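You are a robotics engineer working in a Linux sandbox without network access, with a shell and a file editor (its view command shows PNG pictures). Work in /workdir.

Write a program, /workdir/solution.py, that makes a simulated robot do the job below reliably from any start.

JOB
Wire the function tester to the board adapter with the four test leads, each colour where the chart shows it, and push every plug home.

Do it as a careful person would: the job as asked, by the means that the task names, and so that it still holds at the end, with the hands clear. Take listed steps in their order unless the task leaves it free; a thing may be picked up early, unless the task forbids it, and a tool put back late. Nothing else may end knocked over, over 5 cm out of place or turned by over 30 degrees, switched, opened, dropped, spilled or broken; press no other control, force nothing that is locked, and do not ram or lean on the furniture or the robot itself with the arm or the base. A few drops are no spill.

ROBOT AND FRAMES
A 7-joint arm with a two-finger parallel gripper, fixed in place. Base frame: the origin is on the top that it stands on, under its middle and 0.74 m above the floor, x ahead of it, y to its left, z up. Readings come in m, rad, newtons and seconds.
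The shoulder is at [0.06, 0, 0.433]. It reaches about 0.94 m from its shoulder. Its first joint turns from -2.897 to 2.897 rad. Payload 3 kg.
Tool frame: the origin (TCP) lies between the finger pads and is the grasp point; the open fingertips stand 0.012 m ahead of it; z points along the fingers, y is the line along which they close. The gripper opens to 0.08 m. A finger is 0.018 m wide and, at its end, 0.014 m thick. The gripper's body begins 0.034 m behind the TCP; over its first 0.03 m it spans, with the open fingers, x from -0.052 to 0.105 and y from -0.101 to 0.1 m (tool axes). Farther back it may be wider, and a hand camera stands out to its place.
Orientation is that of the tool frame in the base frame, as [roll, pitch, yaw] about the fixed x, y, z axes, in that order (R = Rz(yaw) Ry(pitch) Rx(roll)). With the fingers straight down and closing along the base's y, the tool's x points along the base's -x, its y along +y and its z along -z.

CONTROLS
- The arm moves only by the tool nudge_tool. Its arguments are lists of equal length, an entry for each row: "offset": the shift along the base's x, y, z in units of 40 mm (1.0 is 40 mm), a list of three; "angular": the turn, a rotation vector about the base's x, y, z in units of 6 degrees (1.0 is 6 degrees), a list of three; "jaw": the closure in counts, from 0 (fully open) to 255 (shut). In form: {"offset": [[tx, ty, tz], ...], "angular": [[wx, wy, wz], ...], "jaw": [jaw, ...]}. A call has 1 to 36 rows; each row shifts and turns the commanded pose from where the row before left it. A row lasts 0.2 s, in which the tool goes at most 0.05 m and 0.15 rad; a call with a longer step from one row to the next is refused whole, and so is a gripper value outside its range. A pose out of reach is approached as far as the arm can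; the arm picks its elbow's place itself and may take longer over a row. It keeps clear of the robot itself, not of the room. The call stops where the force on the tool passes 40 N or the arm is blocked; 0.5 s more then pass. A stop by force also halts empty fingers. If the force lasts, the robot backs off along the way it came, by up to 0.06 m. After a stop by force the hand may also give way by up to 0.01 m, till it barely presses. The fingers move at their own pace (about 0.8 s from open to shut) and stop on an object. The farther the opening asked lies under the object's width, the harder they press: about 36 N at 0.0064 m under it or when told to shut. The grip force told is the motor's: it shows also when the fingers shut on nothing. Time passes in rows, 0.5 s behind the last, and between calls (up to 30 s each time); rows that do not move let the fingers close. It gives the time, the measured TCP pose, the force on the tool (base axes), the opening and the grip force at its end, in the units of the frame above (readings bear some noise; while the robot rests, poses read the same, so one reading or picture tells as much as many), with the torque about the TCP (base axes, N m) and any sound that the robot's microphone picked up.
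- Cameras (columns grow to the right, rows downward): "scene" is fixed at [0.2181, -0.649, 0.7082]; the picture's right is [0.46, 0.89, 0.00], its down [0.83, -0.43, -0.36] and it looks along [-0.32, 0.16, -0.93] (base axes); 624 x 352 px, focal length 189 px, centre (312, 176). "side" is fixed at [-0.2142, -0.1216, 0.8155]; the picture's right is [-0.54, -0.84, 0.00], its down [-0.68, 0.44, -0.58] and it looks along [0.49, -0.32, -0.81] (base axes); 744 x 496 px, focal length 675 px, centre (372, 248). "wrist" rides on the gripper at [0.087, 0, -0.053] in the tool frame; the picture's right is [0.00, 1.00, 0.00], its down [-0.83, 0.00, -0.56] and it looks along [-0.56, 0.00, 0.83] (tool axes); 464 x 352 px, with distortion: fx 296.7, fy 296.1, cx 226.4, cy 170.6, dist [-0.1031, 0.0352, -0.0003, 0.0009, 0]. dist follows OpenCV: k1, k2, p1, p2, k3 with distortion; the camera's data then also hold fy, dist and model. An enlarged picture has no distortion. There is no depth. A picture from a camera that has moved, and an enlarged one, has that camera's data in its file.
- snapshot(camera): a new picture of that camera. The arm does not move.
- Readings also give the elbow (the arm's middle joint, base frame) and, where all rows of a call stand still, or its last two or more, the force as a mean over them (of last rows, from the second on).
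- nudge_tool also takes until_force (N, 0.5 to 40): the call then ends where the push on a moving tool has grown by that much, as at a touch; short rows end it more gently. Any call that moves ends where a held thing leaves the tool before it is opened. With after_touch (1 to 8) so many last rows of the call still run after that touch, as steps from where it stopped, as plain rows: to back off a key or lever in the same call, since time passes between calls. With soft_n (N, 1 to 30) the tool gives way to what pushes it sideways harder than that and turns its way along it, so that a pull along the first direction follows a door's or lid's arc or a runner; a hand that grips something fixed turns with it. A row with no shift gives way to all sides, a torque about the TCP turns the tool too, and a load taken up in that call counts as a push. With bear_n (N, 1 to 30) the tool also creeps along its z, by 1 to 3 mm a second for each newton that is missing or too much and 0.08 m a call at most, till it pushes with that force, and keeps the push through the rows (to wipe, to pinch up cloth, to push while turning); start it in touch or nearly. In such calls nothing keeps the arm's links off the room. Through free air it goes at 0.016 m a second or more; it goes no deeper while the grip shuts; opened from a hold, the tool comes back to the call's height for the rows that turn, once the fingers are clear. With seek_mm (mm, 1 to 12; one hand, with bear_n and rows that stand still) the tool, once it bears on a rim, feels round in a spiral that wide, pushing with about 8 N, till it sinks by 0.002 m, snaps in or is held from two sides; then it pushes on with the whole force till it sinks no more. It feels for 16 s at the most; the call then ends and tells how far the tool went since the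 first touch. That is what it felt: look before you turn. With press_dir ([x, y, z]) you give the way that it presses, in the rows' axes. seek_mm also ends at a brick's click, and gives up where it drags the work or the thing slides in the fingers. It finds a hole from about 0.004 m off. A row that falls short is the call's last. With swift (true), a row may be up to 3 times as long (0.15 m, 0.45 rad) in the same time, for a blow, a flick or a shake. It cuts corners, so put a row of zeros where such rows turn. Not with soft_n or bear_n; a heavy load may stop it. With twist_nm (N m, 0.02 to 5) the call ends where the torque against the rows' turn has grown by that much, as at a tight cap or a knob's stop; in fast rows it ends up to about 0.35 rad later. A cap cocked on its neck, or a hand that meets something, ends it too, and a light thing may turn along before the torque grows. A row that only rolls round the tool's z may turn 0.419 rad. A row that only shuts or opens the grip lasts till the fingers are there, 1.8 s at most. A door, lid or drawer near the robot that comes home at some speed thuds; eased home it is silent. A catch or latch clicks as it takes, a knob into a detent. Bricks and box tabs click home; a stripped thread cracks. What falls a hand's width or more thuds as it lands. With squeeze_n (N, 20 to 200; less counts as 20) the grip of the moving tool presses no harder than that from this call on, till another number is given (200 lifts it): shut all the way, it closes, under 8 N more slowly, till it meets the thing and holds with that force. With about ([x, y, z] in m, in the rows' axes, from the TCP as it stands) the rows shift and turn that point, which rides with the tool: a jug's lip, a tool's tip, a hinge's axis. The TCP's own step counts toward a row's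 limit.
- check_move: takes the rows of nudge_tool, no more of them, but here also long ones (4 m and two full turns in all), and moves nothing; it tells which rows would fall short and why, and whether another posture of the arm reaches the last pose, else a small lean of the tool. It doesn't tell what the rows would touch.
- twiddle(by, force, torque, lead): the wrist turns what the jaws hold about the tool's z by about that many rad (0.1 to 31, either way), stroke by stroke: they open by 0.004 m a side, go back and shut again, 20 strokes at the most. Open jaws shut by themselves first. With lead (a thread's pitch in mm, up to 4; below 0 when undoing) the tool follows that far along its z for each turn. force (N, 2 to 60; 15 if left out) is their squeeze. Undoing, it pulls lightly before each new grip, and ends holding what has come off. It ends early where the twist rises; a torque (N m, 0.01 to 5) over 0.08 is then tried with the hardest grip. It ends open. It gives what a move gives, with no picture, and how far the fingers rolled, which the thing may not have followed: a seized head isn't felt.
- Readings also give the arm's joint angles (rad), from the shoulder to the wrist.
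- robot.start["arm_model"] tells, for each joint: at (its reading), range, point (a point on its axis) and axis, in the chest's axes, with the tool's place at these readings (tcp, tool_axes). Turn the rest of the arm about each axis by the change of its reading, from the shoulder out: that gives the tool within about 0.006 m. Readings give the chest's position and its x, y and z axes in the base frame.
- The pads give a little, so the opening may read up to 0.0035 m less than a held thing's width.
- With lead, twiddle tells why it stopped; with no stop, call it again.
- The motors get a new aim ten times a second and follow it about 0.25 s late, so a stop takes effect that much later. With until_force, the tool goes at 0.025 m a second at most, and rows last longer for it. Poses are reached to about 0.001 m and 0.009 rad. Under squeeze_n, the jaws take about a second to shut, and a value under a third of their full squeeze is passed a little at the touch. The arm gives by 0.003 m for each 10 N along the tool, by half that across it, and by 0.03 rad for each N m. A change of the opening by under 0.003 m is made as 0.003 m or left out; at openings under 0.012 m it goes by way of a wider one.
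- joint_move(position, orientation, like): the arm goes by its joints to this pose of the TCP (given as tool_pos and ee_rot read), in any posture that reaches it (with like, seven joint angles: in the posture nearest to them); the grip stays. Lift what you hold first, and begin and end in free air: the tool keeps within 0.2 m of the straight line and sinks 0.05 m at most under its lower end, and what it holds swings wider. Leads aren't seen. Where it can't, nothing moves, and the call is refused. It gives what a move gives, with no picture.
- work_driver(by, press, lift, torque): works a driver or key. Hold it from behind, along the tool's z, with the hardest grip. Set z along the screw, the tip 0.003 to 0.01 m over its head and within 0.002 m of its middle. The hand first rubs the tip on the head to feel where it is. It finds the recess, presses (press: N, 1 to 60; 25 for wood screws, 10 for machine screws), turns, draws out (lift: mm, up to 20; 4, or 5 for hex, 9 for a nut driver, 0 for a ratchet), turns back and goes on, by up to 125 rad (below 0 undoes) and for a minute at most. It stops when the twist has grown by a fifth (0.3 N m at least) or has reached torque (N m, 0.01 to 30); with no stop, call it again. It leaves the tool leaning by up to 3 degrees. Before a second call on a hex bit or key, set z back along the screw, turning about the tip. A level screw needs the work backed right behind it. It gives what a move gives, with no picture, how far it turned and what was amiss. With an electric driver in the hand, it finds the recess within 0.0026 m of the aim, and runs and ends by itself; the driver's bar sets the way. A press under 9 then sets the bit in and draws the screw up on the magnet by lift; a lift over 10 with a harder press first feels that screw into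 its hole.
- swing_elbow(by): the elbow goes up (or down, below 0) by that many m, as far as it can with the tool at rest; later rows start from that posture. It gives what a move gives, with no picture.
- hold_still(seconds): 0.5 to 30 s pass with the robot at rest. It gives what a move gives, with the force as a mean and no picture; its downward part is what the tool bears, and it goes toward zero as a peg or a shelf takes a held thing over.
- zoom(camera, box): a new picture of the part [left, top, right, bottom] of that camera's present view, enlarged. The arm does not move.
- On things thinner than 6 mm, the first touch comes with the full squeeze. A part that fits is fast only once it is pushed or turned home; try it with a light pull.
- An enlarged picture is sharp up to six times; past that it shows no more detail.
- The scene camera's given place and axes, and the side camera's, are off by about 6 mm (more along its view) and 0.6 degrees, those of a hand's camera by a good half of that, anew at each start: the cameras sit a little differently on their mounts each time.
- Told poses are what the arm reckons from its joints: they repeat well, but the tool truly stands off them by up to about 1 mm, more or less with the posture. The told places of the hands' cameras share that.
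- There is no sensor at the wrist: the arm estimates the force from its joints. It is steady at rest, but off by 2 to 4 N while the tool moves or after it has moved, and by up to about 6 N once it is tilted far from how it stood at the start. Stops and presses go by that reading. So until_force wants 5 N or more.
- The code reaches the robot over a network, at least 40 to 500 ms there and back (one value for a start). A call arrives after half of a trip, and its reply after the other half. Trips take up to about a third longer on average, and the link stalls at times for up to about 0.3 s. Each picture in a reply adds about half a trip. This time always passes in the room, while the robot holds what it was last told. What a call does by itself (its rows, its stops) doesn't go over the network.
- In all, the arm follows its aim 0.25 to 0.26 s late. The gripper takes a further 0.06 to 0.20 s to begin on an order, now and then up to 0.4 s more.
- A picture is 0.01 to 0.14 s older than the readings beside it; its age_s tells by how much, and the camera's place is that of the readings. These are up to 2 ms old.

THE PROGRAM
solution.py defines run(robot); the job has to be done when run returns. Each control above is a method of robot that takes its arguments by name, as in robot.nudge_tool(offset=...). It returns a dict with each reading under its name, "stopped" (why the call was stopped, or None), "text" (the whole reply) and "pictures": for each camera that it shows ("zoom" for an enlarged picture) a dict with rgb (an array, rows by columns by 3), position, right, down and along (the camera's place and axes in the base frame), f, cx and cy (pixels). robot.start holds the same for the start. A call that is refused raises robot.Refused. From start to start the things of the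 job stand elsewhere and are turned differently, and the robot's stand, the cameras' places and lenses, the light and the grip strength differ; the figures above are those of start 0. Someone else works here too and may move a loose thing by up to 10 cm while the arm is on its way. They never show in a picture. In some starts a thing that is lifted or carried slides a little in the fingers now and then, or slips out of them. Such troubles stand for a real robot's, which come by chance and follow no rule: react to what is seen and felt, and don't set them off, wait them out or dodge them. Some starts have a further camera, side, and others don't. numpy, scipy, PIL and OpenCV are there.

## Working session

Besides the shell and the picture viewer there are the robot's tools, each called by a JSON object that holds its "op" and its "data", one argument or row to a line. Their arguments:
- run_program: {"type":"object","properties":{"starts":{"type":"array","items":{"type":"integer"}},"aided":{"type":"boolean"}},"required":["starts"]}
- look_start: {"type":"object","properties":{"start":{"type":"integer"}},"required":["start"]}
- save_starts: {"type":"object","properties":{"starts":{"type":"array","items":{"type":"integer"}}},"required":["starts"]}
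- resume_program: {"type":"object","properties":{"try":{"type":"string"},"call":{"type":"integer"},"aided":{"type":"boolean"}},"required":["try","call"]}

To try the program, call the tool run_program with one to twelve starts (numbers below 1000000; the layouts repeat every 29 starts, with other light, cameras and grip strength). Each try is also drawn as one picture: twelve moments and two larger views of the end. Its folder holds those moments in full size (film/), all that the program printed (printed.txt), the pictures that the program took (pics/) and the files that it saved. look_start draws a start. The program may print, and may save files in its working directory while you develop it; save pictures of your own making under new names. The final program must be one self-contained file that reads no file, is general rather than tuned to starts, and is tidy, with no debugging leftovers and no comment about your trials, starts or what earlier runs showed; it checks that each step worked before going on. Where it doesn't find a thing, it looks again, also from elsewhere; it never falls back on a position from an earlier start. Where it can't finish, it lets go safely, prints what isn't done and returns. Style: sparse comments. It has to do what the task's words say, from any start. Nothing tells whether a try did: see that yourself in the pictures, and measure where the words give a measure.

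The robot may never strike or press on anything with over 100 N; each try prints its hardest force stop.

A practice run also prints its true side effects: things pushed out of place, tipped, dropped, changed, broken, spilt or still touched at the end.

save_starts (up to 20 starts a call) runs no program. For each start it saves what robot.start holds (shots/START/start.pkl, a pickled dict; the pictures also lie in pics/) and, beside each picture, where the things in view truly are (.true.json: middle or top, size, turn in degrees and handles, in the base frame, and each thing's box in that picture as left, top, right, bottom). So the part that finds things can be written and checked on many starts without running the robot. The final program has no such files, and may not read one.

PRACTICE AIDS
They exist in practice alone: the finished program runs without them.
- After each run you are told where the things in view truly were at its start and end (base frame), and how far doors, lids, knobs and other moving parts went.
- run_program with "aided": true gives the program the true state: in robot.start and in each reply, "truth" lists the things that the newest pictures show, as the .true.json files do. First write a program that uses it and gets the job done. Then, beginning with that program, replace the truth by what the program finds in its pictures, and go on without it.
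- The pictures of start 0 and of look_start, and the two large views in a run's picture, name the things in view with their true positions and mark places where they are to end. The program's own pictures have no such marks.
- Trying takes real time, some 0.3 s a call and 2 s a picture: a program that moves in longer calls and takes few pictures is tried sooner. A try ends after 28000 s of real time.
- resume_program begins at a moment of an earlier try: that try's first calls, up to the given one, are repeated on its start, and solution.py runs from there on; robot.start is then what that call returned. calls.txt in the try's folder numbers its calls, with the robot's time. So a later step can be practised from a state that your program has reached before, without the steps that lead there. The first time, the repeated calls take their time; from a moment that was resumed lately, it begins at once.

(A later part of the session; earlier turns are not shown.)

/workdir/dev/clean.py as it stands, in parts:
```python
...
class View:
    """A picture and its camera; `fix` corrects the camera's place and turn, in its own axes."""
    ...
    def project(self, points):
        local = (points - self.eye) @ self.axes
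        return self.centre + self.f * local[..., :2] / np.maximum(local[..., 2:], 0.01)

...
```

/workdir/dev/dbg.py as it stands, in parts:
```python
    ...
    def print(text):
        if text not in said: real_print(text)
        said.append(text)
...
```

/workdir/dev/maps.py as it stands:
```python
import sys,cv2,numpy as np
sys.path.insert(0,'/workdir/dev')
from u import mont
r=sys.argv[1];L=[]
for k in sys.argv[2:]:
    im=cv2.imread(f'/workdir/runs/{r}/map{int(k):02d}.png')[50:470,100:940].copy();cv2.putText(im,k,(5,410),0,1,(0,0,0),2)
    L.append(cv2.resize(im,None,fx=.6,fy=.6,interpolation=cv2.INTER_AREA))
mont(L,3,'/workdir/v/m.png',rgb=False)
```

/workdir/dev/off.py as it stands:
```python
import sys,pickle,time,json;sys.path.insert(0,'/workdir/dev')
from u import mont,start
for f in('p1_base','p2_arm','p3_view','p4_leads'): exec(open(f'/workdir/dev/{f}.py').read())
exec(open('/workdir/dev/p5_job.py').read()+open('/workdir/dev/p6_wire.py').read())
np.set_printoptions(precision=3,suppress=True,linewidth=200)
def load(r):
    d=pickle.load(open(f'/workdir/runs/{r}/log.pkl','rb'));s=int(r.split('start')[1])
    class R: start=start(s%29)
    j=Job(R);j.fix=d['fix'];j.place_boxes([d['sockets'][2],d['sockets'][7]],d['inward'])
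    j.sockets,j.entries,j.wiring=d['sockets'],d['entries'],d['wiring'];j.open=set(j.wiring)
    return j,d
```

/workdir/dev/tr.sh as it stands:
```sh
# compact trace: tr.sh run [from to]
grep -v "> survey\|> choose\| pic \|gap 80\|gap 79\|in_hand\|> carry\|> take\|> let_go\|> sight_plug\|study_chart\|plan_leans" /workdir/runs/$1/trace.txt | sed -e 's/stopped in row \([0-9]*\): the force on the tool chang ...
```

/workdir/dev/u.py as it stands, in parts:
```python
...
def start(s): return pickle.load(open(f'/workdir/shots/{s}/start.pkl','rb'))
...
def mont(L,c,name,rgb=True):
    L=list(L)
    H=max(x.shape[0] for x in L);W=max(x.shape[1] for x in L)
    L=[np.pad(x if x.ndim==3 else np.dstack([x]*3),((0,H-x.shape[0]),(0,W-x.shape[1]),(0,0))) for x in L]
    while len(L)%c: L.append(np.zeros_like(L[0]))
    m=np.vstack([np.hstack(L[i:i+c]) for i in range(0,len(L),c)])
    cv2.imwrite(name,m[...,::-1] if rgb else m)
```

View /workdir/v/m.png

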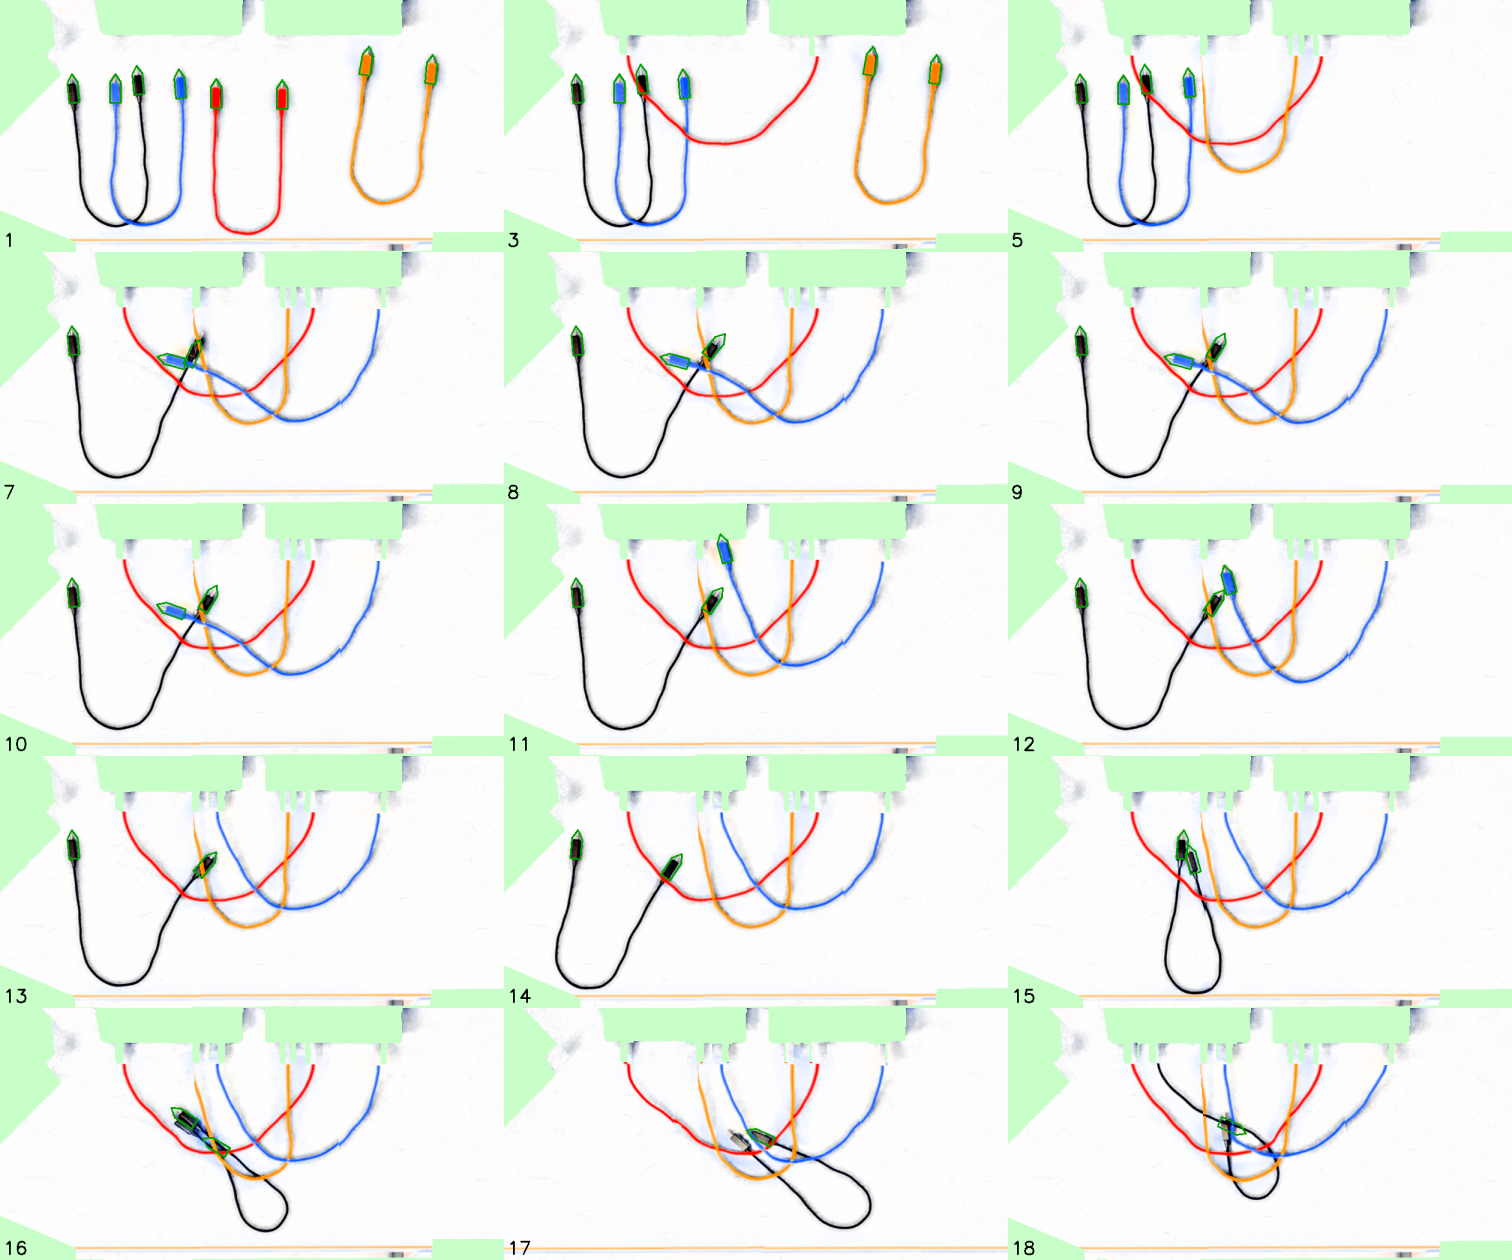

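```bash
cd /workdir && sh dev/tr.sh 014_start6 1 600 170 | grep -v "^ *#" | head -44 | cut -c1-150; python dev/maps.py 014_start6 1 2 3 4 5 6 7 8 9; cp v/m.png v/m6.png;  sh dev/tr.sh 014_start17 1 600 170 | grep  "connect\|drag\|!\|review\|REF" | cut -c1-150; python dev/maps.py 014_start17 1 2 3 4 5 6 7 8 9 10 11 12 13 14; python -c "
import cv2,numpy as np
cv2.imwrite('/workdir/v/m.png',np.vstack([cv2.imread('/workdir/v/m6.png')[:504],cv2.imread('/workdir/v/m.png')]))"
```

```text
> plan_sockets 
{0:0.05,1:0,3:0,4:0,5:0,6:0,8:0,9:0} {0: set(), 1: set(), 3: set(), 4: set(), 5: set(), 6: set(), 8: set(), 9: set()}
< survey (Bench,{red:(P[600.6, -56.8],P[508.9, -109.5]),yellow:(P[695.4, -90.7],P[591.4, -128.6]),blue:(P[507.5, 11.5],P[403.0, -33.4]),black:(P[270.1
> connect (6,(0,P[600.6, -56.8],0,P[-32.5, 0.0, 20.3]),[-0.238, 0.731, 0.039, 1.93, 0.305, 0.707, -2.556])
 < sight_plug (P[602.6, -58.0],0.9201)
 < sight_plug (P[594.8, -35.2, 58.4],0.8914)
 > enter 
< survey (Bench,{red:(P[506.9, -109.5]),yellow:(P[695.4, -92.7],P[591.4, -128.6]),blue:(P[503.0, 12.5],P[403.0, -33.4]),black:(P[274.7, -16.8],P[162.1
> connect (0,(0,P[506.9, -109.5],0,P[-32.5, 0.0, 20.3]),[-0.104, 0.608, -0.21, 2.205, 0.602, 0.635, -2.836])
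 < sight_plug (P[506.5, -109.5],0.9173)
 < sight_plug (P[284.5, -36.3, 60.5],0.8776)
 > enter 
> review 
 > note_review (0,0.0,0.9031)
 > press_again 
> review 
 > note_review (0,0.0,0.9121)
< survey (Bench,{red:(),yellow:(P[695.4, -90.7],P[591.4, -128.6]),blue:(P[509.4, 13.3],P[403.0, -33.4]),black:(P[166.7, -40.7],P[274.7, -16.8])})
> connect (9,(0,P[509.4, 13.3],0,P[-32.5, 0.0, 20.3]),[-0.392, 0.546, 0.291, 2.414, 0.497, 0.303, -2.277])
 < sight_plug (P[508.3, 12.9],0.9249)
 < sight_plug (P[714.4, -37.1, 58.7],0.8543)
 > enter 
< survey (Bench,{red:(),yellow:(P[695.4, -90.7],P[593.4, -130.6]),blue:(P[403.0, -33.4]),black:(P[274.7, -16.8],P[162.1, -41.3])})
> connect (4,(0,P[403.0, -33.4],0,P[-32.5, 0.0, 20.3]),[-0.321, 0.431, 0.12, 2.605, 0.587, 0.345, -2.791])
 < sight_plug (P[403.5, -34.4],0.9139)
 < sight_plug (P[444.9, -36.8, 59.3],0.885)
 > enter 
< survey (Bench,{red:(),yellow:(P[695.4, -90.7]),blue:(),black:(P[1130.8, -13.3],P[279.4, -12.5])})
> connect (5,(0,P[695.4, -90.7],0,P[-32.5, 0.0, 20.3]),[-0.269, 0.934, 0.034, 1.527, 0.289, 0.872, -2.375])
 < sight_plug (P[695.8, -93.4],0.883)
 < sight_plug (P[555.1, -36.1, 59.1],0.8886)
 > enter 
< survey (Bench,{red:(),yellow:(),blue:(),black:(P[1130.8, -13.3])})
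< survey (Bench,{red:(),yellow:(),blue:(),black:(P[1130.8, -9.3])})
< survey (Bench,{red:(),yellow:(),blue:(),black:(P[1130.8, -13.3],P[1130.8, -107.1])})
< survey (Bench,{red:(),yellow:(),blue:(),black:(P[1130.8, -15.3])})
< survey (Bench,{red:(),yellow:(),blue:(),black:(P[1130.8, -11.3])})
< survey (Bench,{red:(),yellow:(),blue:(),black:(P[1130.8, -15.3],P[279.4, -10.5])})
> connect (8,(1,P[279.4, -10.5],0,P[-31.7, 0.0, 22.6]),[0.92, 0.552, -0.884, 2.884, 1.714, 0.726, -3.297])
 < sight_plug (P[272.1, -17.9],0.9071)
 ! the plug does not lie where it was seen [ 0.887 0.531 -0.855 2.882 1.7 0.698 -3.29 ]
< survey (Bench,{red:(),yellow:(),blue:(),black:(P[1130.8, -13.3],P[279.4, -10.5])})
> drag (P[302.3, -157.4, 13.0],[0.14, 0.0, 0.0],[-0.416, 0.419, -0.303, 2.913, -0.618, -0.211, -1.77])
< survey (Bench,{red:(),yellow:(),blue:(),black:(P[1130.8, -15.3])})
> connect (9,(0,P[105.9, -473.8],0,P[-32.5, 0.0, 20.3]),[-0.573, 0.748, -0.645, 2.297, 0.434, 0.405, 1.701])
> connect (4,(1.2,P[125.7, -590.6],-0.2,P[-32.5, 0.0, 20.3]),[-1.008, 0.722, -0.364, 2.219, -0.064, 0.055, 1.005])
> connect (3,(1,P[186.9, -171.5],0,P[-31.7, 0.0, 22.6]),[0.547, 0.707, -0.891, 2.808, 1.286, 0.598, 1.957])
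> review 
 > note_review (3,0.0,0.8595)
> review 
 > note_review (3,0.0,0.8644)
 > note_review (4,0.0,0.8969)
> connect (5,(0,P[269.7, -96.1],0,P[-32.5, 0.0, 20.3]),[-2.05, 0.778, 0.868, 2.803, -1.368, 0.536, -1.579])
 REFUSED joint_move it found no way there; nothing moved [-1.398 -0.548 0.038 2.735 0.471 1.304 1.637] [-2.264 0.646 1.227 2.862 -0.993 0.601 -1.786]
 REFUSED joint_move it found no way there; nothing moved [-1.897 0.223 0.764 2.826 -0.471 0.819 -0.674] [-2.264 0.646 1.227 2.862 -0.993 0.601 -1.786]
 REFUSED joint_move it found no way there; nothing moved [-2.176 0.539 1.127 2.859 -0.864 0.627 -1.583] [-2.264 0.646 1.227 2.862 -0.993 0.601 -1.786]
 ! the plug was not reached [-2.176 0.539 1.127 2.859 -0.864 0.627 -1.583]
> drag (P[286.1, -221.9, 13.0],[0.034, -0.083, 0.0],[-0.732, 0.423, -0.218, 2.82, -0.77, -0.128, -1.773])
> connect (5,(0,P[299.6, -182.1],0,P[-32.5, 0.0, 20.3]),[-1.174, 0.422, 0.338, 2.71, 0.067, 0.29, -2.658])
> review 
 > note_review (5,0.0,0.8982)
> review 
 > note_review (5,0.0,0.9089)
 > note_review (9,0.0,0.9292)
> connect (6,(0,P[102.0, -240.5],0,P[-32.5, 0.0, 20.3]),[-1.664, 0.37, 0.287, 2.818, -1.514, 0.398, -3.014])
> connect (0,(1,P[142.0, -339.9],0,P[-31.7, 0.0, 22.6]),[-0.206, 0.632, -0.693, 2.629, 0.684, 0.293, 1.705])
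 ! the hand was stopped on its way [-0.997 0.731 -0.319 2.084 0.728 0.438 1.241]
> drag (P[309.0, -240.7, 13.0],[-0.099, 0.099, 0.0],[0.198, 0.588, -0.651, 2.63, 1.505, 0.343, 1.716])
> connect (0,(0,P[185.8, -408.7],0,P[-32.5, 0.0, 20.3]),[-0.608, 0.588, -0.423, 2.713, 0.115, -0.269, 0.945])
> drag (P[117.4, -672.4, 13.0],[0.083, 0.034, 0.0],[-1.457, 0.895, -0.031, 1.634, 0.042, 0.613, 1.207])
> drag (P[236.0, -752.9, 13.0],[0.046, 0.019, 0.0],[-1.325, 1.238, -0.028, 0.96, 0.033, 0.944, 1.589])
> connect (1,(0,P[97.5, -677.1],0,P[-32.5, 0.0, 20.3]),[-1.209, 0.896, -0.235, 1.701, -0.227, 0.529, 1.634])
> connect (8,(0,P[99.5, -791.1],0,P[-32.5, 0.0, 20.3]),[-1.339, 1.256, -0.151, 0.969, -0.198, 0.881, 1.533])
> review 
 > note_review (0,0.0,0.9215)
 > note_review (1,0.0,0.6714)
 > note_review (3,0.0,0.8695)
 > note_review (4,0.0,0.8965)
> review 
 > note_review (5,0.0,0.9147)
 > note_review (6,0.0,0.9254)
 > note_review (8,0.0,0.6769)
 > note_review (9,0.0,0.9362)
```

View /workdir/v/m.png

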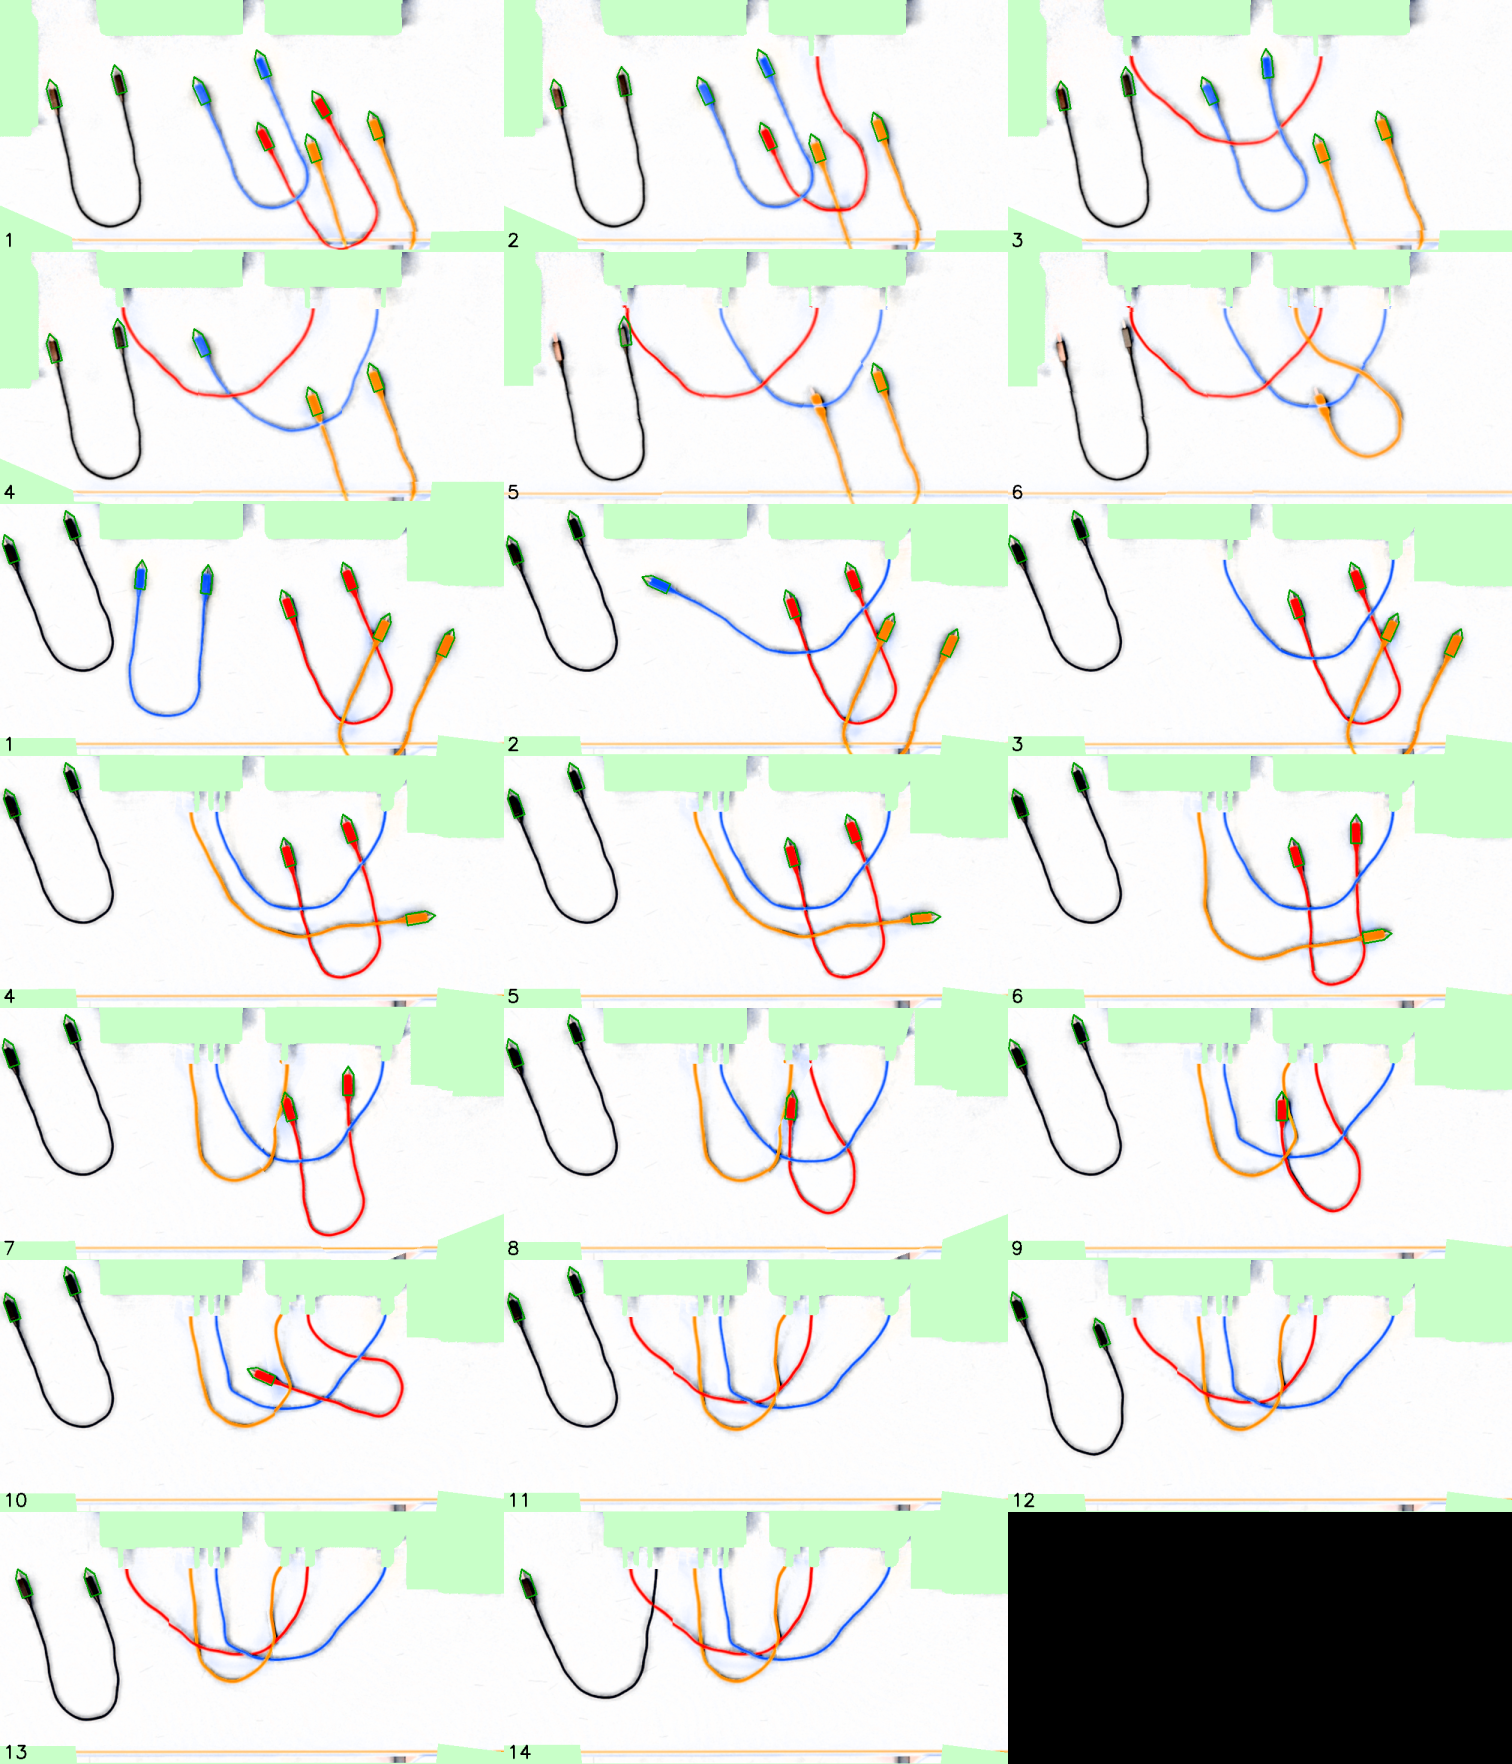

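```bash
cd /workdir && cat > dev/t5.py <<'E'
exec(open('/workdir/dev/off.py').read())
j,d=load('014_start6')
L=[(i,e) for i,e in enumerate(d['log']) if e['stack'][:1]==['survey']]
print(len(L),L[0][1]['picture']['rgb'].shape, L[0][1]['picture']['f'])
pts=[np.array([.171,-.068,.007]),np.array([.278,-.045,.007]),np.array([.603,-.158,.007])]
T=[]
for i,e in L[12:30]:
    v=View(e['picture'],e['fix'])
    for p in pts:
        c=v.project(p)
        if (c>30).all() and (c<np.array(v.rgb.shape[1::-1])-30).all():
            x,y=c.astype(int);T.append(cv2.resize(v.rgb[y-30:y+30,x-30:x+30],None,fx=3,fy=3,interpolation=cv2.INTER_CUBIC))
print(len(T))
a=np.vstack([np.hstack(T[:8]),np.hstack(T[8:16])])
b=np.hstack([cv2.resize(L[k][1]['picture']['rgb'],(720,546)) for k in (12,20)])
cv2.imwrite('/workdir/v/m.png',np.vstack([a,b])[...,::-1])
E
python dev/t5.py
```

```text
228 (354, 464, 3) 307.6
28
```

View /workdir/v/m.png

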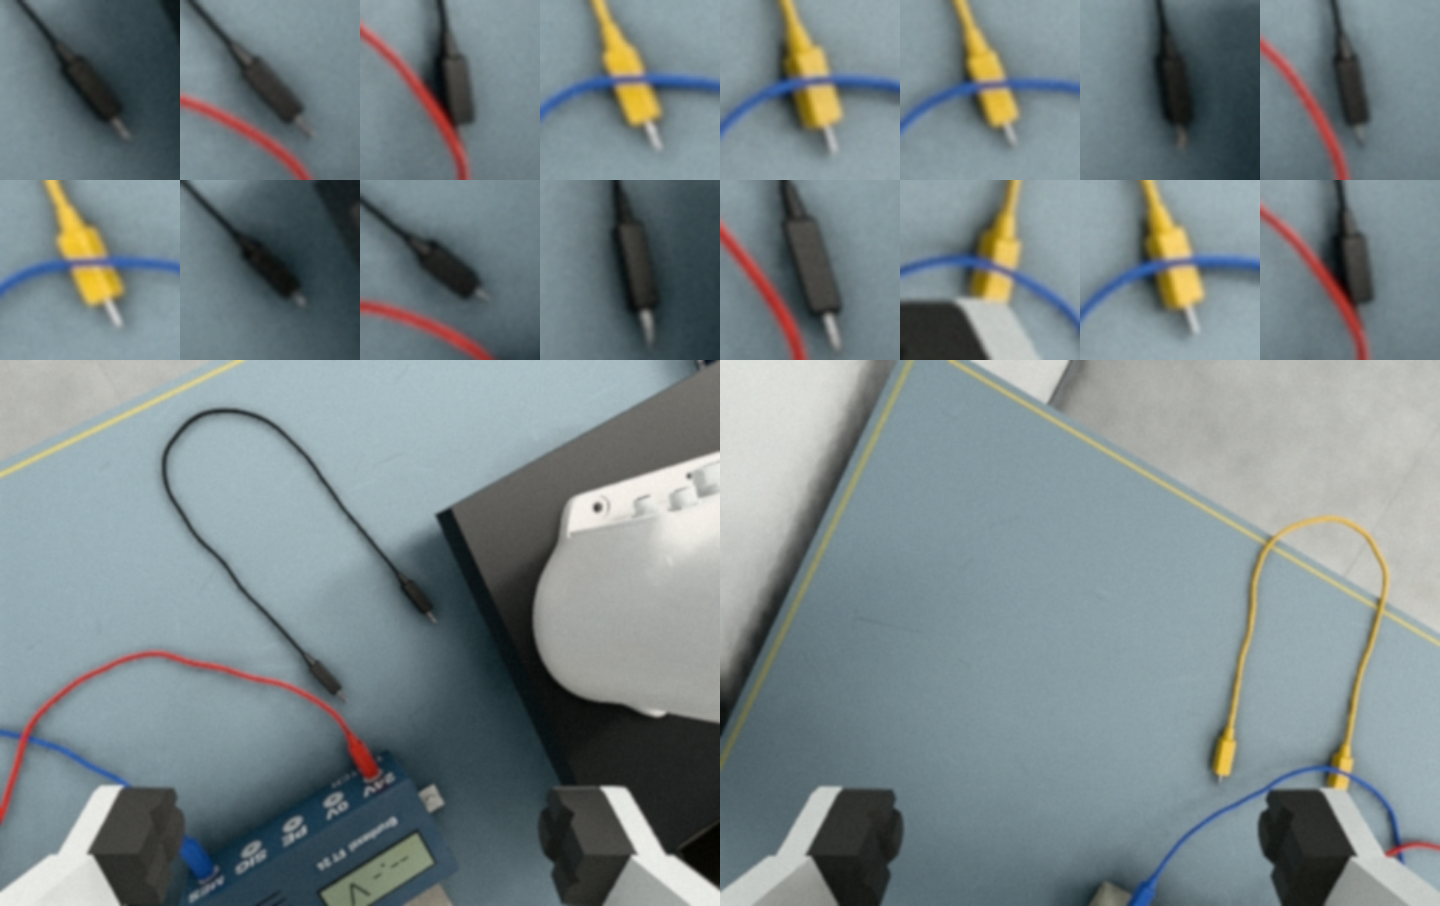

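```bash
cd /workdir && cat dev/t3.py; grep -n "pic \|connect\|!" runs/014_start0/trace.txt | sed -n 16,40p | cut -c1-80; sed -n '/connect (4/,/did not find/p' runs/014_start0/trace.txt | head -32 | cut -c1-230
```

```text
exec(open('/workdir/dev/off.py').read())
L=[]
for r in sys.argv[1:]:
    j,d=load(r)
    for n,e in enumerate(d['log']):
        if 'in_hand' not in e['stack']: continue
        colour,guess,spread,hw=e['args'];guess=Pose(*guess)
        view=View(e['picture'],e['fix']);j.picture=lambda *a:view;j.arm.pose=Pose(*e['tool']);j.arm.gap=e['gap']
        t=time.time();pl,m=j.sight_plug(colour,guess,spread,hw);t=time.time()-t
        rel=seen_from(guess,pl);s=f'{r[-7:]} {n:3d} {colour:6s} m{m:.2f} fit tip {rel.p*1000} pitch {np.degrees(np.arcsin(rel.R[2,0])):5.1f}'
        T=[x for x in e['truth'] or [] if x['name']==colour+' test plug']
        if T:
            x=min(T,key=lambda x:np.linalg.norm(x['centre']-guess.p))
            f=lambda P:(np.array(x['centre'])-(P.p-.0295*P.R[:,0]))@guess.R*1000
            s+=f' | true-nominal {f(guess).round(1)} true-fit {f(pl).round(1)} tilt {x["tilt"]} nom {np.degrees(np.arccos(abs(guess.R[2,0]))):.0f} fit {np.degrees(np.arccos(abs(pl.R[2,0]))):.0f}'
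        np.set_printoptions(precision=1);print(s)
        im=view.rgb.copy()
        for P,c in((guess,(255,255,255)),(pl,(0,255,0))):
            cv2.drawContours(im,cv2.findContours(view.cover(P.p+s@P.R.T for s in PLUG_SOLIDS),0,1)[0],-1,c,1)
        cv2.drawContours(im,cv2.findContours(view.cover(map(corners,finger_blocks(j.arm.pose,j.arm.gap))),0,1)[0],-1,(255,0,255),1)
        cv2.putText(im,str(n),(90,20),0,.6,(255,255,0),2)
        L.append(im[:,80:384])
mont(L[:18],6,'/workdir/v/m.png')
167:> connect (4,(1,P[185.1, -296.1, 6.5],0,P[-31.7, 0.0, 22.6]),[-1.155, 0.42, 
171:       pic 43
181:       pic 44
192:     ! the pin did not find the socket [-0.7    0.616 -0.136  2.417  1.276  
202:> connect (4,(1,P[183.7, -294.7, 6.5],0,P[-31.7, 0.0, 22.6]),[-1.146, 0.417,
206:       pic 48
216:       pic 49
227:     ! the pin did not find the socket [-0.679  0.616 -0.152  2.419  1.223  
237:> connect (4,(1,P[183.7, -294.7, 6.5],0,P[-31.7, 0.0, 22.6]),[-1.163, 0.418,
241:       pic 53
251:       pic 54
262:     ! the pin did not find the socket [-0.688  0.613 -0.126  2.426  1.288  
272:> connect (4,(1,P[188.9, -290.6, 6.5],0,P[-31.7, 0.0, 22.6]),[-1.118, 0.416,
276:       pic 58
286:       pic 59
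322:> connect (4,(1.2,P[305.2, -314.6, 6.5],-0.2,P[-32.5, 0.0, 20.3]),[-1.085, 0
326:       pic 67
336:       pic 68
408:> connect (1,(1,P[264.9, -416.9, 6.5],0,P[-31.7, 0.0, 22.6]),[-1.1, 0.631, -
412:       pic 90
422:       pic 91
444:   ! the cable was not caught [-1.204  0.757  0.23   2.653  0.552 -0.3   -0.
457:   ! the cable was not caught [-1.997  0.885  0.553  2.515 -1.955  0.449 -0.
470:   ! the cable was not caught [-1.763  0.812  0.41   2.522 -2.042  0.33  -0.
> connect (4,(1,P[185.1, -296.1, 6.5],0,P[-31.7, 0.0, 22.6]),[-1.155, 0.42, -0.001, 2.594, -0.076, 0.427, -3.177])
  > take 
     #246 t361 nudge  [ 144.  -271.7  336. ] F [0.9 1.  0.8] gap 27.6  
    > sight_plug (blue,P[185.1, -296.1, 6.5],(0.004,0.004,0,0,0,0.1),0.07)
       pic 43
    < sight_plug (P[186.6, -296.5, 6.5],0.9269)
     #251 t368 nudge  [ 203.7 -329.2   38.4] F [1.4 2.7 1.2] gap 27.6  
     #252 t370 nudge {'until_force': 8} [ 203.9 -329.4   18.7] F [0.9 1.3 3.2] gap 27.4  
     #253 t371 nudge  [ 203.8 -329.4   18.8] F [0.4 1.  2. ] gap 12.3  
     #254 t372 nudge  [ 218.1 -355.5   30.3] F [-1.6  3.5  0.7] gap 12.3  
     #255 t374 nudge  [ 218.3 -356.1   83.1] F [ 2.1  2.3 -0.5] gap 12.3  
  > carry 
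  > in_hand 
    > sight_plug (blue,P[286.6, -340.4, 57.9],(0.003,0.001,0.003,0,0.1,0),0.04)
       pic 44
    < sight_plug (P[289.0, -338.4, 55.1],0.7833)
  < in_hand P[-31.7, 0.0, 22.6]
  > carry 
  > enter 
     #265 t387 nudge {'until_force': 10} [ 308.4 -318.2   47.5] F [1.3 1.6 1.8] gap 12.3  
     #266 t388 nudge {'until_force': 8} [ 316.1 -310.5   47.9] F [-0.1  2.5  0.4] gap 12.3  
     #267 t390 nudge {'until_force': 7} [ 318.2 -308.3   48.1] F [-0.5 -0.1  0.6] gap 12.3 stopped in row 7: the force on the tool changed by as much as was aske 
     #268 t391 nudge  [ 316.1 -310.4   47.9] F [ 2.7  2.8 -0.1] gap 12.3  
     #269 t395 nudge {'seek_mm': 5} [ 322.4 -305.    51.2] F [ 0.2  0.9 -0.4] gap 12.3 stopped in row 5: it sank and bears again, or is held from two sides;  ['the tool went since the first touch: [0.0041, 0.0032, 0.0031]', 'stopp
     #270 t397 nudge  [ 309.3 -317.5   51. ] F [ 2.7  2.  -0.9] gap 12.3  
     ! the pin did not find the socket [-0.7    0.616 -0.136  2.417  1.276  0.365 -2.84 ]
> connect (4,(1,P[183.7, -294.7, 6.5],0,P[-31.7, 0.0, 22.6]),[-1.146, 0.417, -0.011, 2.6, -0.069, 0.423, -3.184])
  > take 
     #289 t426 nudge  [ 521.3 -593.9  342.7] F [0.9 2.5 1.8] gap 27.6  
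    > sight_plug (blue,P[183.7, -294.7, 6.5],(0.004,0.004,0,0,0,0.1),0.07)
       pic 48
    < sight_plug (P[185.9, -294.7, 6.5],0.9149)
```

```bash
cd /workdir && python dev/t3.py 014_start0 2>&1 | cut -c1-200; sed -n '272,312p' runs/014_start0/trace.txt | cut -c1-250 | grep "#" | sed -n 7,16p
```

```text
_start0  16 red    m0.90 fit tip [ 2.106  1.063 -1.492] pitch   1.1 | true-nominal [-0.3 -0.8 -0.9] true-fit [-2.4 -1.9  1.2] tilt 61 nom 61 fit 63
_start0  21 red    m0.89 fit tip [ 1.4  0.9 -0.4] pitch   2.8 | true-nominal [ 0.8 -1.1 -0.8] true-fit [-0.6 -1.9  1. ] tilt 61 nom 61 fit 64
_start0  26 yellow m0.88 fit tip [ 1.4  0.7 -0.4] pitch   1.4 | true-nominal [ 0.4 -0.8 -0.3] true-fit [-1.1 -1.6  0.8] tilt 62 nom 62 fit 63
_start0  31 yellow m0.89 fit tip [ 2.2  1.  -1.2] pitch   0.7 | true-nominal [ 0.2 -0.7 -0.5] true-fit [-2.  -1.7  1.1] tilt 62 nom 62 fit 62
_start0  36 blue   m0.89 fit tip [2.6 1.3 0.3] pitch   1.3 | true-nominal [-0.4 -0.6  1.7] true-fit [-3.  -1.9  2.1] tilt 62 nom 61 fit 63
_start0  44 blue   m0.78 fit tip [ 4.1 -0.2 -1. ] pitch   1.4 | true-nominal [ 1.7 -1.4  1.9] true-fit [-2.4 -1.2  3.7] tilt 53 nom 61 fit 63
_start0  49 blue   m0.79 fit tip [ 3.8 -0.2 -1.1] pitch   1.6 | true-nominal [ 0.6 -0.6  2.7] true-fit [-3.3 -0.4  4.6] tilt 53 nom 62 fit 63
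_start0  54 blue   m0.79 fit tip [ 3.6 -0.2 -1. ] pitch   1.8 | true-nominal [-0.1 -0.5  2. ] true-fit [-3.7 -0.3  3.9] tilt 53 nom 62 fit 63
_start0  59 blue   m0.78 fit tip [ 1.8 -0.  -0.3] pitch   3.6 | true-nominal [-0.5 -0.   1.7] true-fit [-2.4  0.   3.9] tilt 53 nom 61 fit 65
_start0  68 blue   m0.90 fit tip [ 3.3  1.2 -0.3] pitch   0.0 | true-nominal [ 1.9 -1.   0.1] true-fit [-1.4 -2.1  0.4] tilt 61 nom 62 fit 62
_start0  91 black  m0.86 fit tip [ 4.9  0.8 -1.5] pitch  -1.0 | true-nominal [ 6.4 -0.8 -2.2] true-fit [ 1.5 -1.6 -1.2] tilt 62 nom 61 fit 60
     #394 t592 nudge {'until_force': 10} [ 308.1 -318.5   50.2] F [1.2 3.  1.6] gap 12.2  
     #395 t593 nudge {'until_force': 8} [ 315.3 -310.5   51. ] F [1.  0.7 0.6] gap 12.2  
     #396 t596 nudge {'until_force': 7} [ 322.  -305.8   52.2] F [0.9 1.1 2.3] gap 12.2 stopped in row 11: the force on the tool changed by as much as was ask 
   #397 t600 nudge {'until_force': 23.0} [ 323.6 -304.    52.2] F [0.5 0.2 2.1] gap 12.2 stopped in row 15: the force on the tool changed by as much as was ask 
   #398 t604 nudge {'until_force': 32.0} [ 323.9 -303.1   53.1] F [1.2 1.1 3.4] gap 12.2 stopped in row 17: the force on the tool changed by as much as was ask 
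   #399 t606 nudge  [ 323.8 -302.7   50.5] F [0.5 0.4 0.3] gap 20.1  
   #400 t607 nudge  [ 313.7 -312.3  105.7] F [ 0.6  2.5 -1.1] gap 20.1  
   #401 t609 nudge  [ 313.5 -312.4  105.8] F [ 0.5  2.4 -0.6] gap 80.0  
   #405 t615 nudge  [ 290.5 -223.4  204. ] F [1.2 0.1 0.9] gap 80.0  
   #415 t629 nudge  [ 521.4 -593.7  342.8] F [0.6 1.9 0.8] gap 23.9  
```

View /workdir/v/m.png

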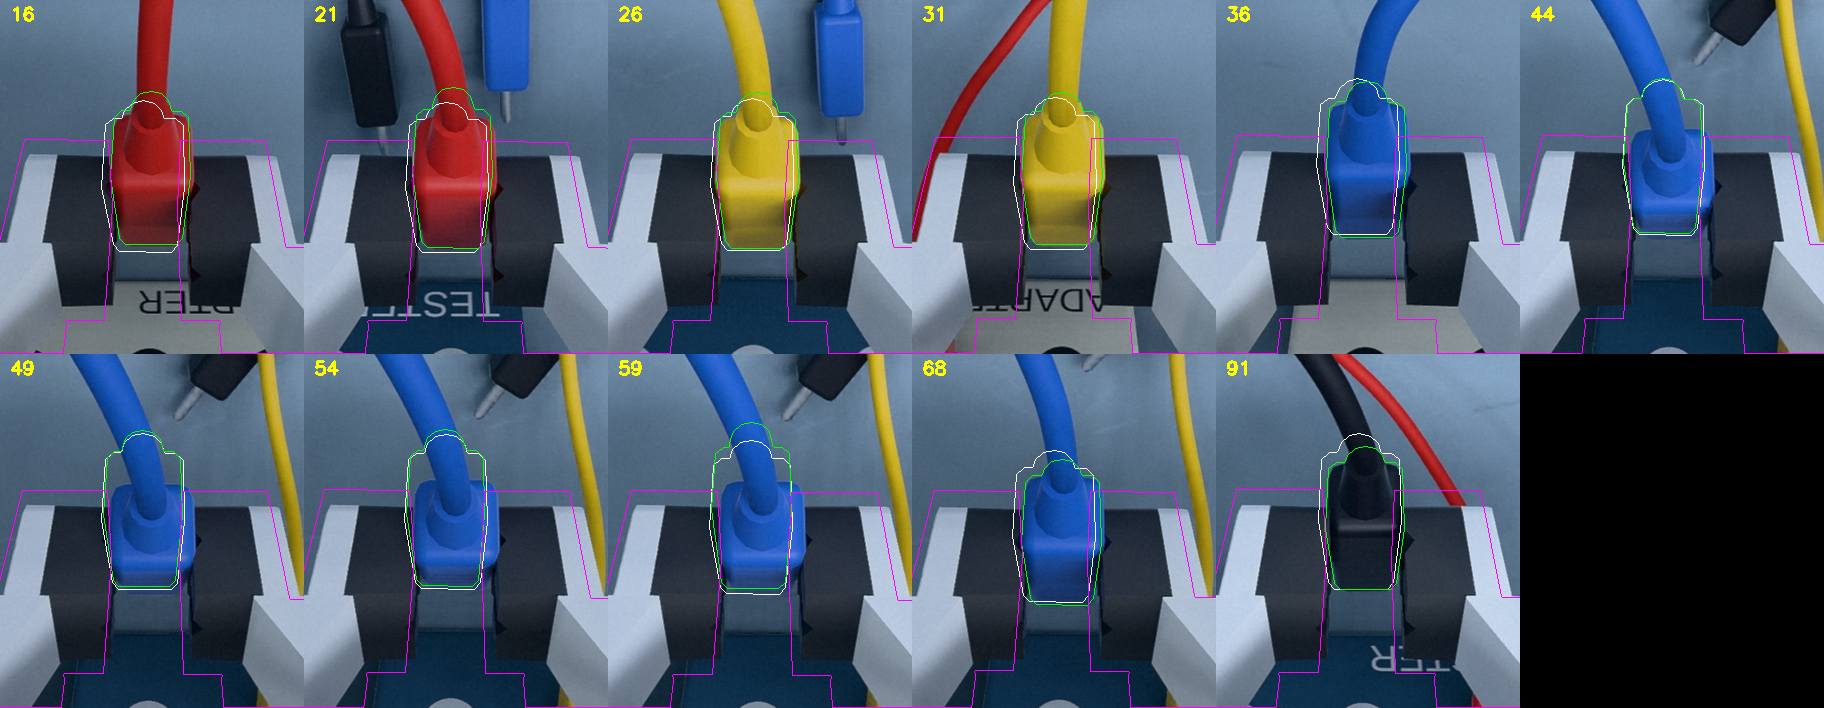

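```bash
cd /workdir && grep -n -B14 -A9 "hand was stopped" runs/014_start17/trace.txt | grep "#\|!" | cut -c1-200; sh dev/tr.sh 014_start6 1 600 170 | sed -n '/connect (0/,/survey/p' | grep -A9 "> enter\|press_again" | cut -c1-130 | head -24; sh dev/tr.sh 014_start17 1 600 170 | grep -A7 "> enter" | grep "'uf': [23]" | cut -c1-150
```

```text
213-   #306 t573 nudge  [  95.7 -306.2  107.9] F [-3.8 -1.  -1.3] gap 80.1  
217-     #316 t594 nudge  [ 150.8 -690.2  343.3] F [1.7 1.1 2.6] gap 28.0  
221-     #321 t602 nudge  [ 177.5 -343.4   38.2] F [-2.   2.3 -0.2] gap 28.0  
222-     #322 t604 nudge {'until_force': 8} [ 177.1 -343.3   18.5] F [-3.4  1.6  0.1] gap 28.0  
223-     #323 t605 nudge  [ 177.1 -343.3   18.5] F [-3.3  1.5  0.1] gap 12.0  
224-     #324 t607 nudge  [ 207.6 -344.5   30.8] F [-3.6  0.  -1.8] gap 12.0  
225-     #325 t609 nudge  [ 207.5 -344.4   82.9] F [-2.6  1.1 -3.5] gap 12.0  
227:     ! the hand was stopped on its way [-0.997  0.731 -0.319  2.084  0.728  0.438  1.241]
229-   #329 t615 nudge  [ 173.4 -541.2   81.6] F [-2.4  4.8 -1.3] gap 12.0  
231-   #333 t624 nudge {'until_force': 8} [ 177.5 -343.3   20.2] F [-2.7  1.   1. ] gap 12.0  
232-   #334 t626 nudge  [ 177.5 -343.2   20.3] F [-2.8  1.1  0.6] gap 19.9  
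233-   #335 t628 nudge  [ 199.4 -344.3   91.2] F [-3.8  0.4 -2.4] gap 19.9  
235-   #336 t630 nudge  [ 199.5 -344.4   91.4] F [-3.5  0.8 -1.9] gap 80.1  
 > enter 
 #100 t142 {'uf': 10} [286.2 -7.3 47.6] F [-0.4 -1. 1.8] gap 12.2 
 #101 t143 {'uf': 8} [285.3 2.4 48.6] F [-0.8 -0.9 1.2] gap 12.2 
 #102 t146 {'uf': 7} [285.8 14.3 48.5] F [0.8 2.7 1.1] gap 12.2 STOP12 
 #103 t149 {'uf': 23.0} [285.6 15.7 48.6] F [ 1.4 -1.3 1.1] gap 12.2 STOP12 
 #104 t152 {'uf': 30.7} [285.6 16.1 48.7] F [ 1.5 -1. -0.2] gap 12.2 STOP13 
 #105 t154 [285.5 16.2 47.9] F [ 0.6 -1.2 0.3] gap 20.2 
 #106 t155 [288.3 2.4 107.2] F [1.1 0.2 0.9] gap 20.2 
> review 
 > note_review (0,0.0,0.9031)
 > press_again 
 #111 t164 [365. 47.3 203.9] F [-1.2 -1.9 -0.4] gap 22.0 
 #114 t169 [285.8 14.7 66. ] F [ 1.1 -0.1 -0.1] gap 22.0 
 #115 t171 {'uf': 8} [285.7 14.2 46.5] F [ 1.1 0.3 -0.2] gap 22.0 
 #116 t173 [285.6 14.2 46.6] F [ 1. 0.1 -0.2] gap 12.4 
 #117 t176 {'uf': 23.0} [285.8 18.9 46.9] F [ 0.3 1.2 -0.1] gap 12.4 STOP12 
 #118 t180 {'uf': 32.0} [286.1 22.2 47.4] F [1.5 1.2 2.1] gap 12.4 STOP18 ['heard: snap']
 #119 t181 [286.2 22.2 46.6] F [ 1.2 -2.1 0.2] gap 20.2 
 #120 t183 [289.3 3.4 106.3] F [-0.6 -1.2 0.9] gap 20.2 
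> review 
 #111 t210 {'uf': 23.0} [ 77.6 -454.9 46.5] F [-0.7 1.6 -1.3] gap 12.0 STOP21 ['heard: snap']
 #146 t273 {'uf': 23.0} [ 83.3 -494.7 49.3] F [-0.6 1.7 0.9] gap 12.0 STOP17 
 #147 t277 {'uf': 32.0} [ 83.1 -494.6 49.4] F [-1.6 0.2 -0.5] gap 12.0 STOP17 
 #247 t464 {'uf': 23.0} [ 84.9 -345. 47.8] F [-0.9 -0.1 -2. ] gap 12.3 STOP11 
 #248 t468 {'uf': 32.0} [ 84.8 -344.9 48. ] F [-1.8 0.4 -1.9] gap 12.3 STOP15 
 #392 t733 {'uf': 23.0} [ 77.2 -614.6 46.8] F [ 1.1 0.1 -1. ] gap 12.0 STOP20 ['heard: snap']
```

```bash
cd /workdir && cat dev/u.py; ls runs | tr '\n' ' '; python - <<'E'
import sys;sys.path.insert(0,'/workdir/dev')
from u import *
import numpy as np,cv2
L=[]
for s in range(29):
    im=start(s)['pictures']['wrist']['rgb']
    L.append(cv2.resize(im,None,fx=.4,fy=.4,interpolation=cv2.INTER_AREA))
mont(L,8,'/workdir/v/m.png')
E
```

```text
import pickle, json, glob, numpy as np, cv2
def start(s): return pickle.load(open(f'/workdir/shots/{s}/start.pkl','rb'))
def loadpic(path):
    p=json.load(open(path.replace('.png','.json')))
    for k in('position','right','down','along'): p[k]=np.array(p[k])
    p['rgb']=cv2.imread(path)[...,::-1].copy()
    return p
def proj(p,X):
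    d=np.asarray(X,float)-p['position']
    x,y,z=d@p['right'],d@p['down'],d@p['along']
    z=np.where(z>1e-3,z,np.nan);x=x/z;y=y/z
    if p.get('dist') is not None:
        k1,k2,p1,p2,k3=p['dist'];r=x*x+y*y;s=1+k1*r+k2*r*r+k3*r**3
        x,y=x*s+2*p1*x*y+p2*(r+2*x*x),y*s+p1*(r+2*y*y)+2*p2*x*y
    return np.stack([p['f']*x+p['cx'],p.get('fy',p['f'])*y+p['cy']],-1)
def rect(p,o,a,b,w,h,res):
    i,j=np.meshgrid(np.arange(w),np.arange(h))
    X=np.array(o)+res*(i[...,None]*np.array(a)+j[...,None]*np.array(b))
    uv=np.nan_to_num(proj(p,X),nan=-99).astype(np.float32)
    return cv2.remap(p['rgb'],uv[...,0]-.5,uv[...,1]-.5,cv2.INTER_CUBIC)
def mont(L,c,name,rgb=True):
    L=list(L)
    H=max(x.shape[0] for x in L);W=max(x.shape[1] for x in L)
    L=[np.pad(x if x.ndim==3 else np.dstack([x]*3),((0,H-x.shape[0]),(0,W-x.shape[1]),(0,0))) for x in L]
    while len(L)%c: L.append(np.zeros_like(L[0]))
    m=np.vstack([np.hstack(L[i:i+c]) for i in range(0,len(L),c)])
    cv2.imwrite(name,m[...,::-1] if rgb else m)
002_start1 004_start0 005_start0 005_start2 005_start8 006_start0 007_start0 008_start27 009_start0 009_start17 009_start6 010_start0 011_start0 011_start17 011_start6 012_start6 013_start0 013_start17 013_start6 014_start0 014_start17 014_start6 
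```

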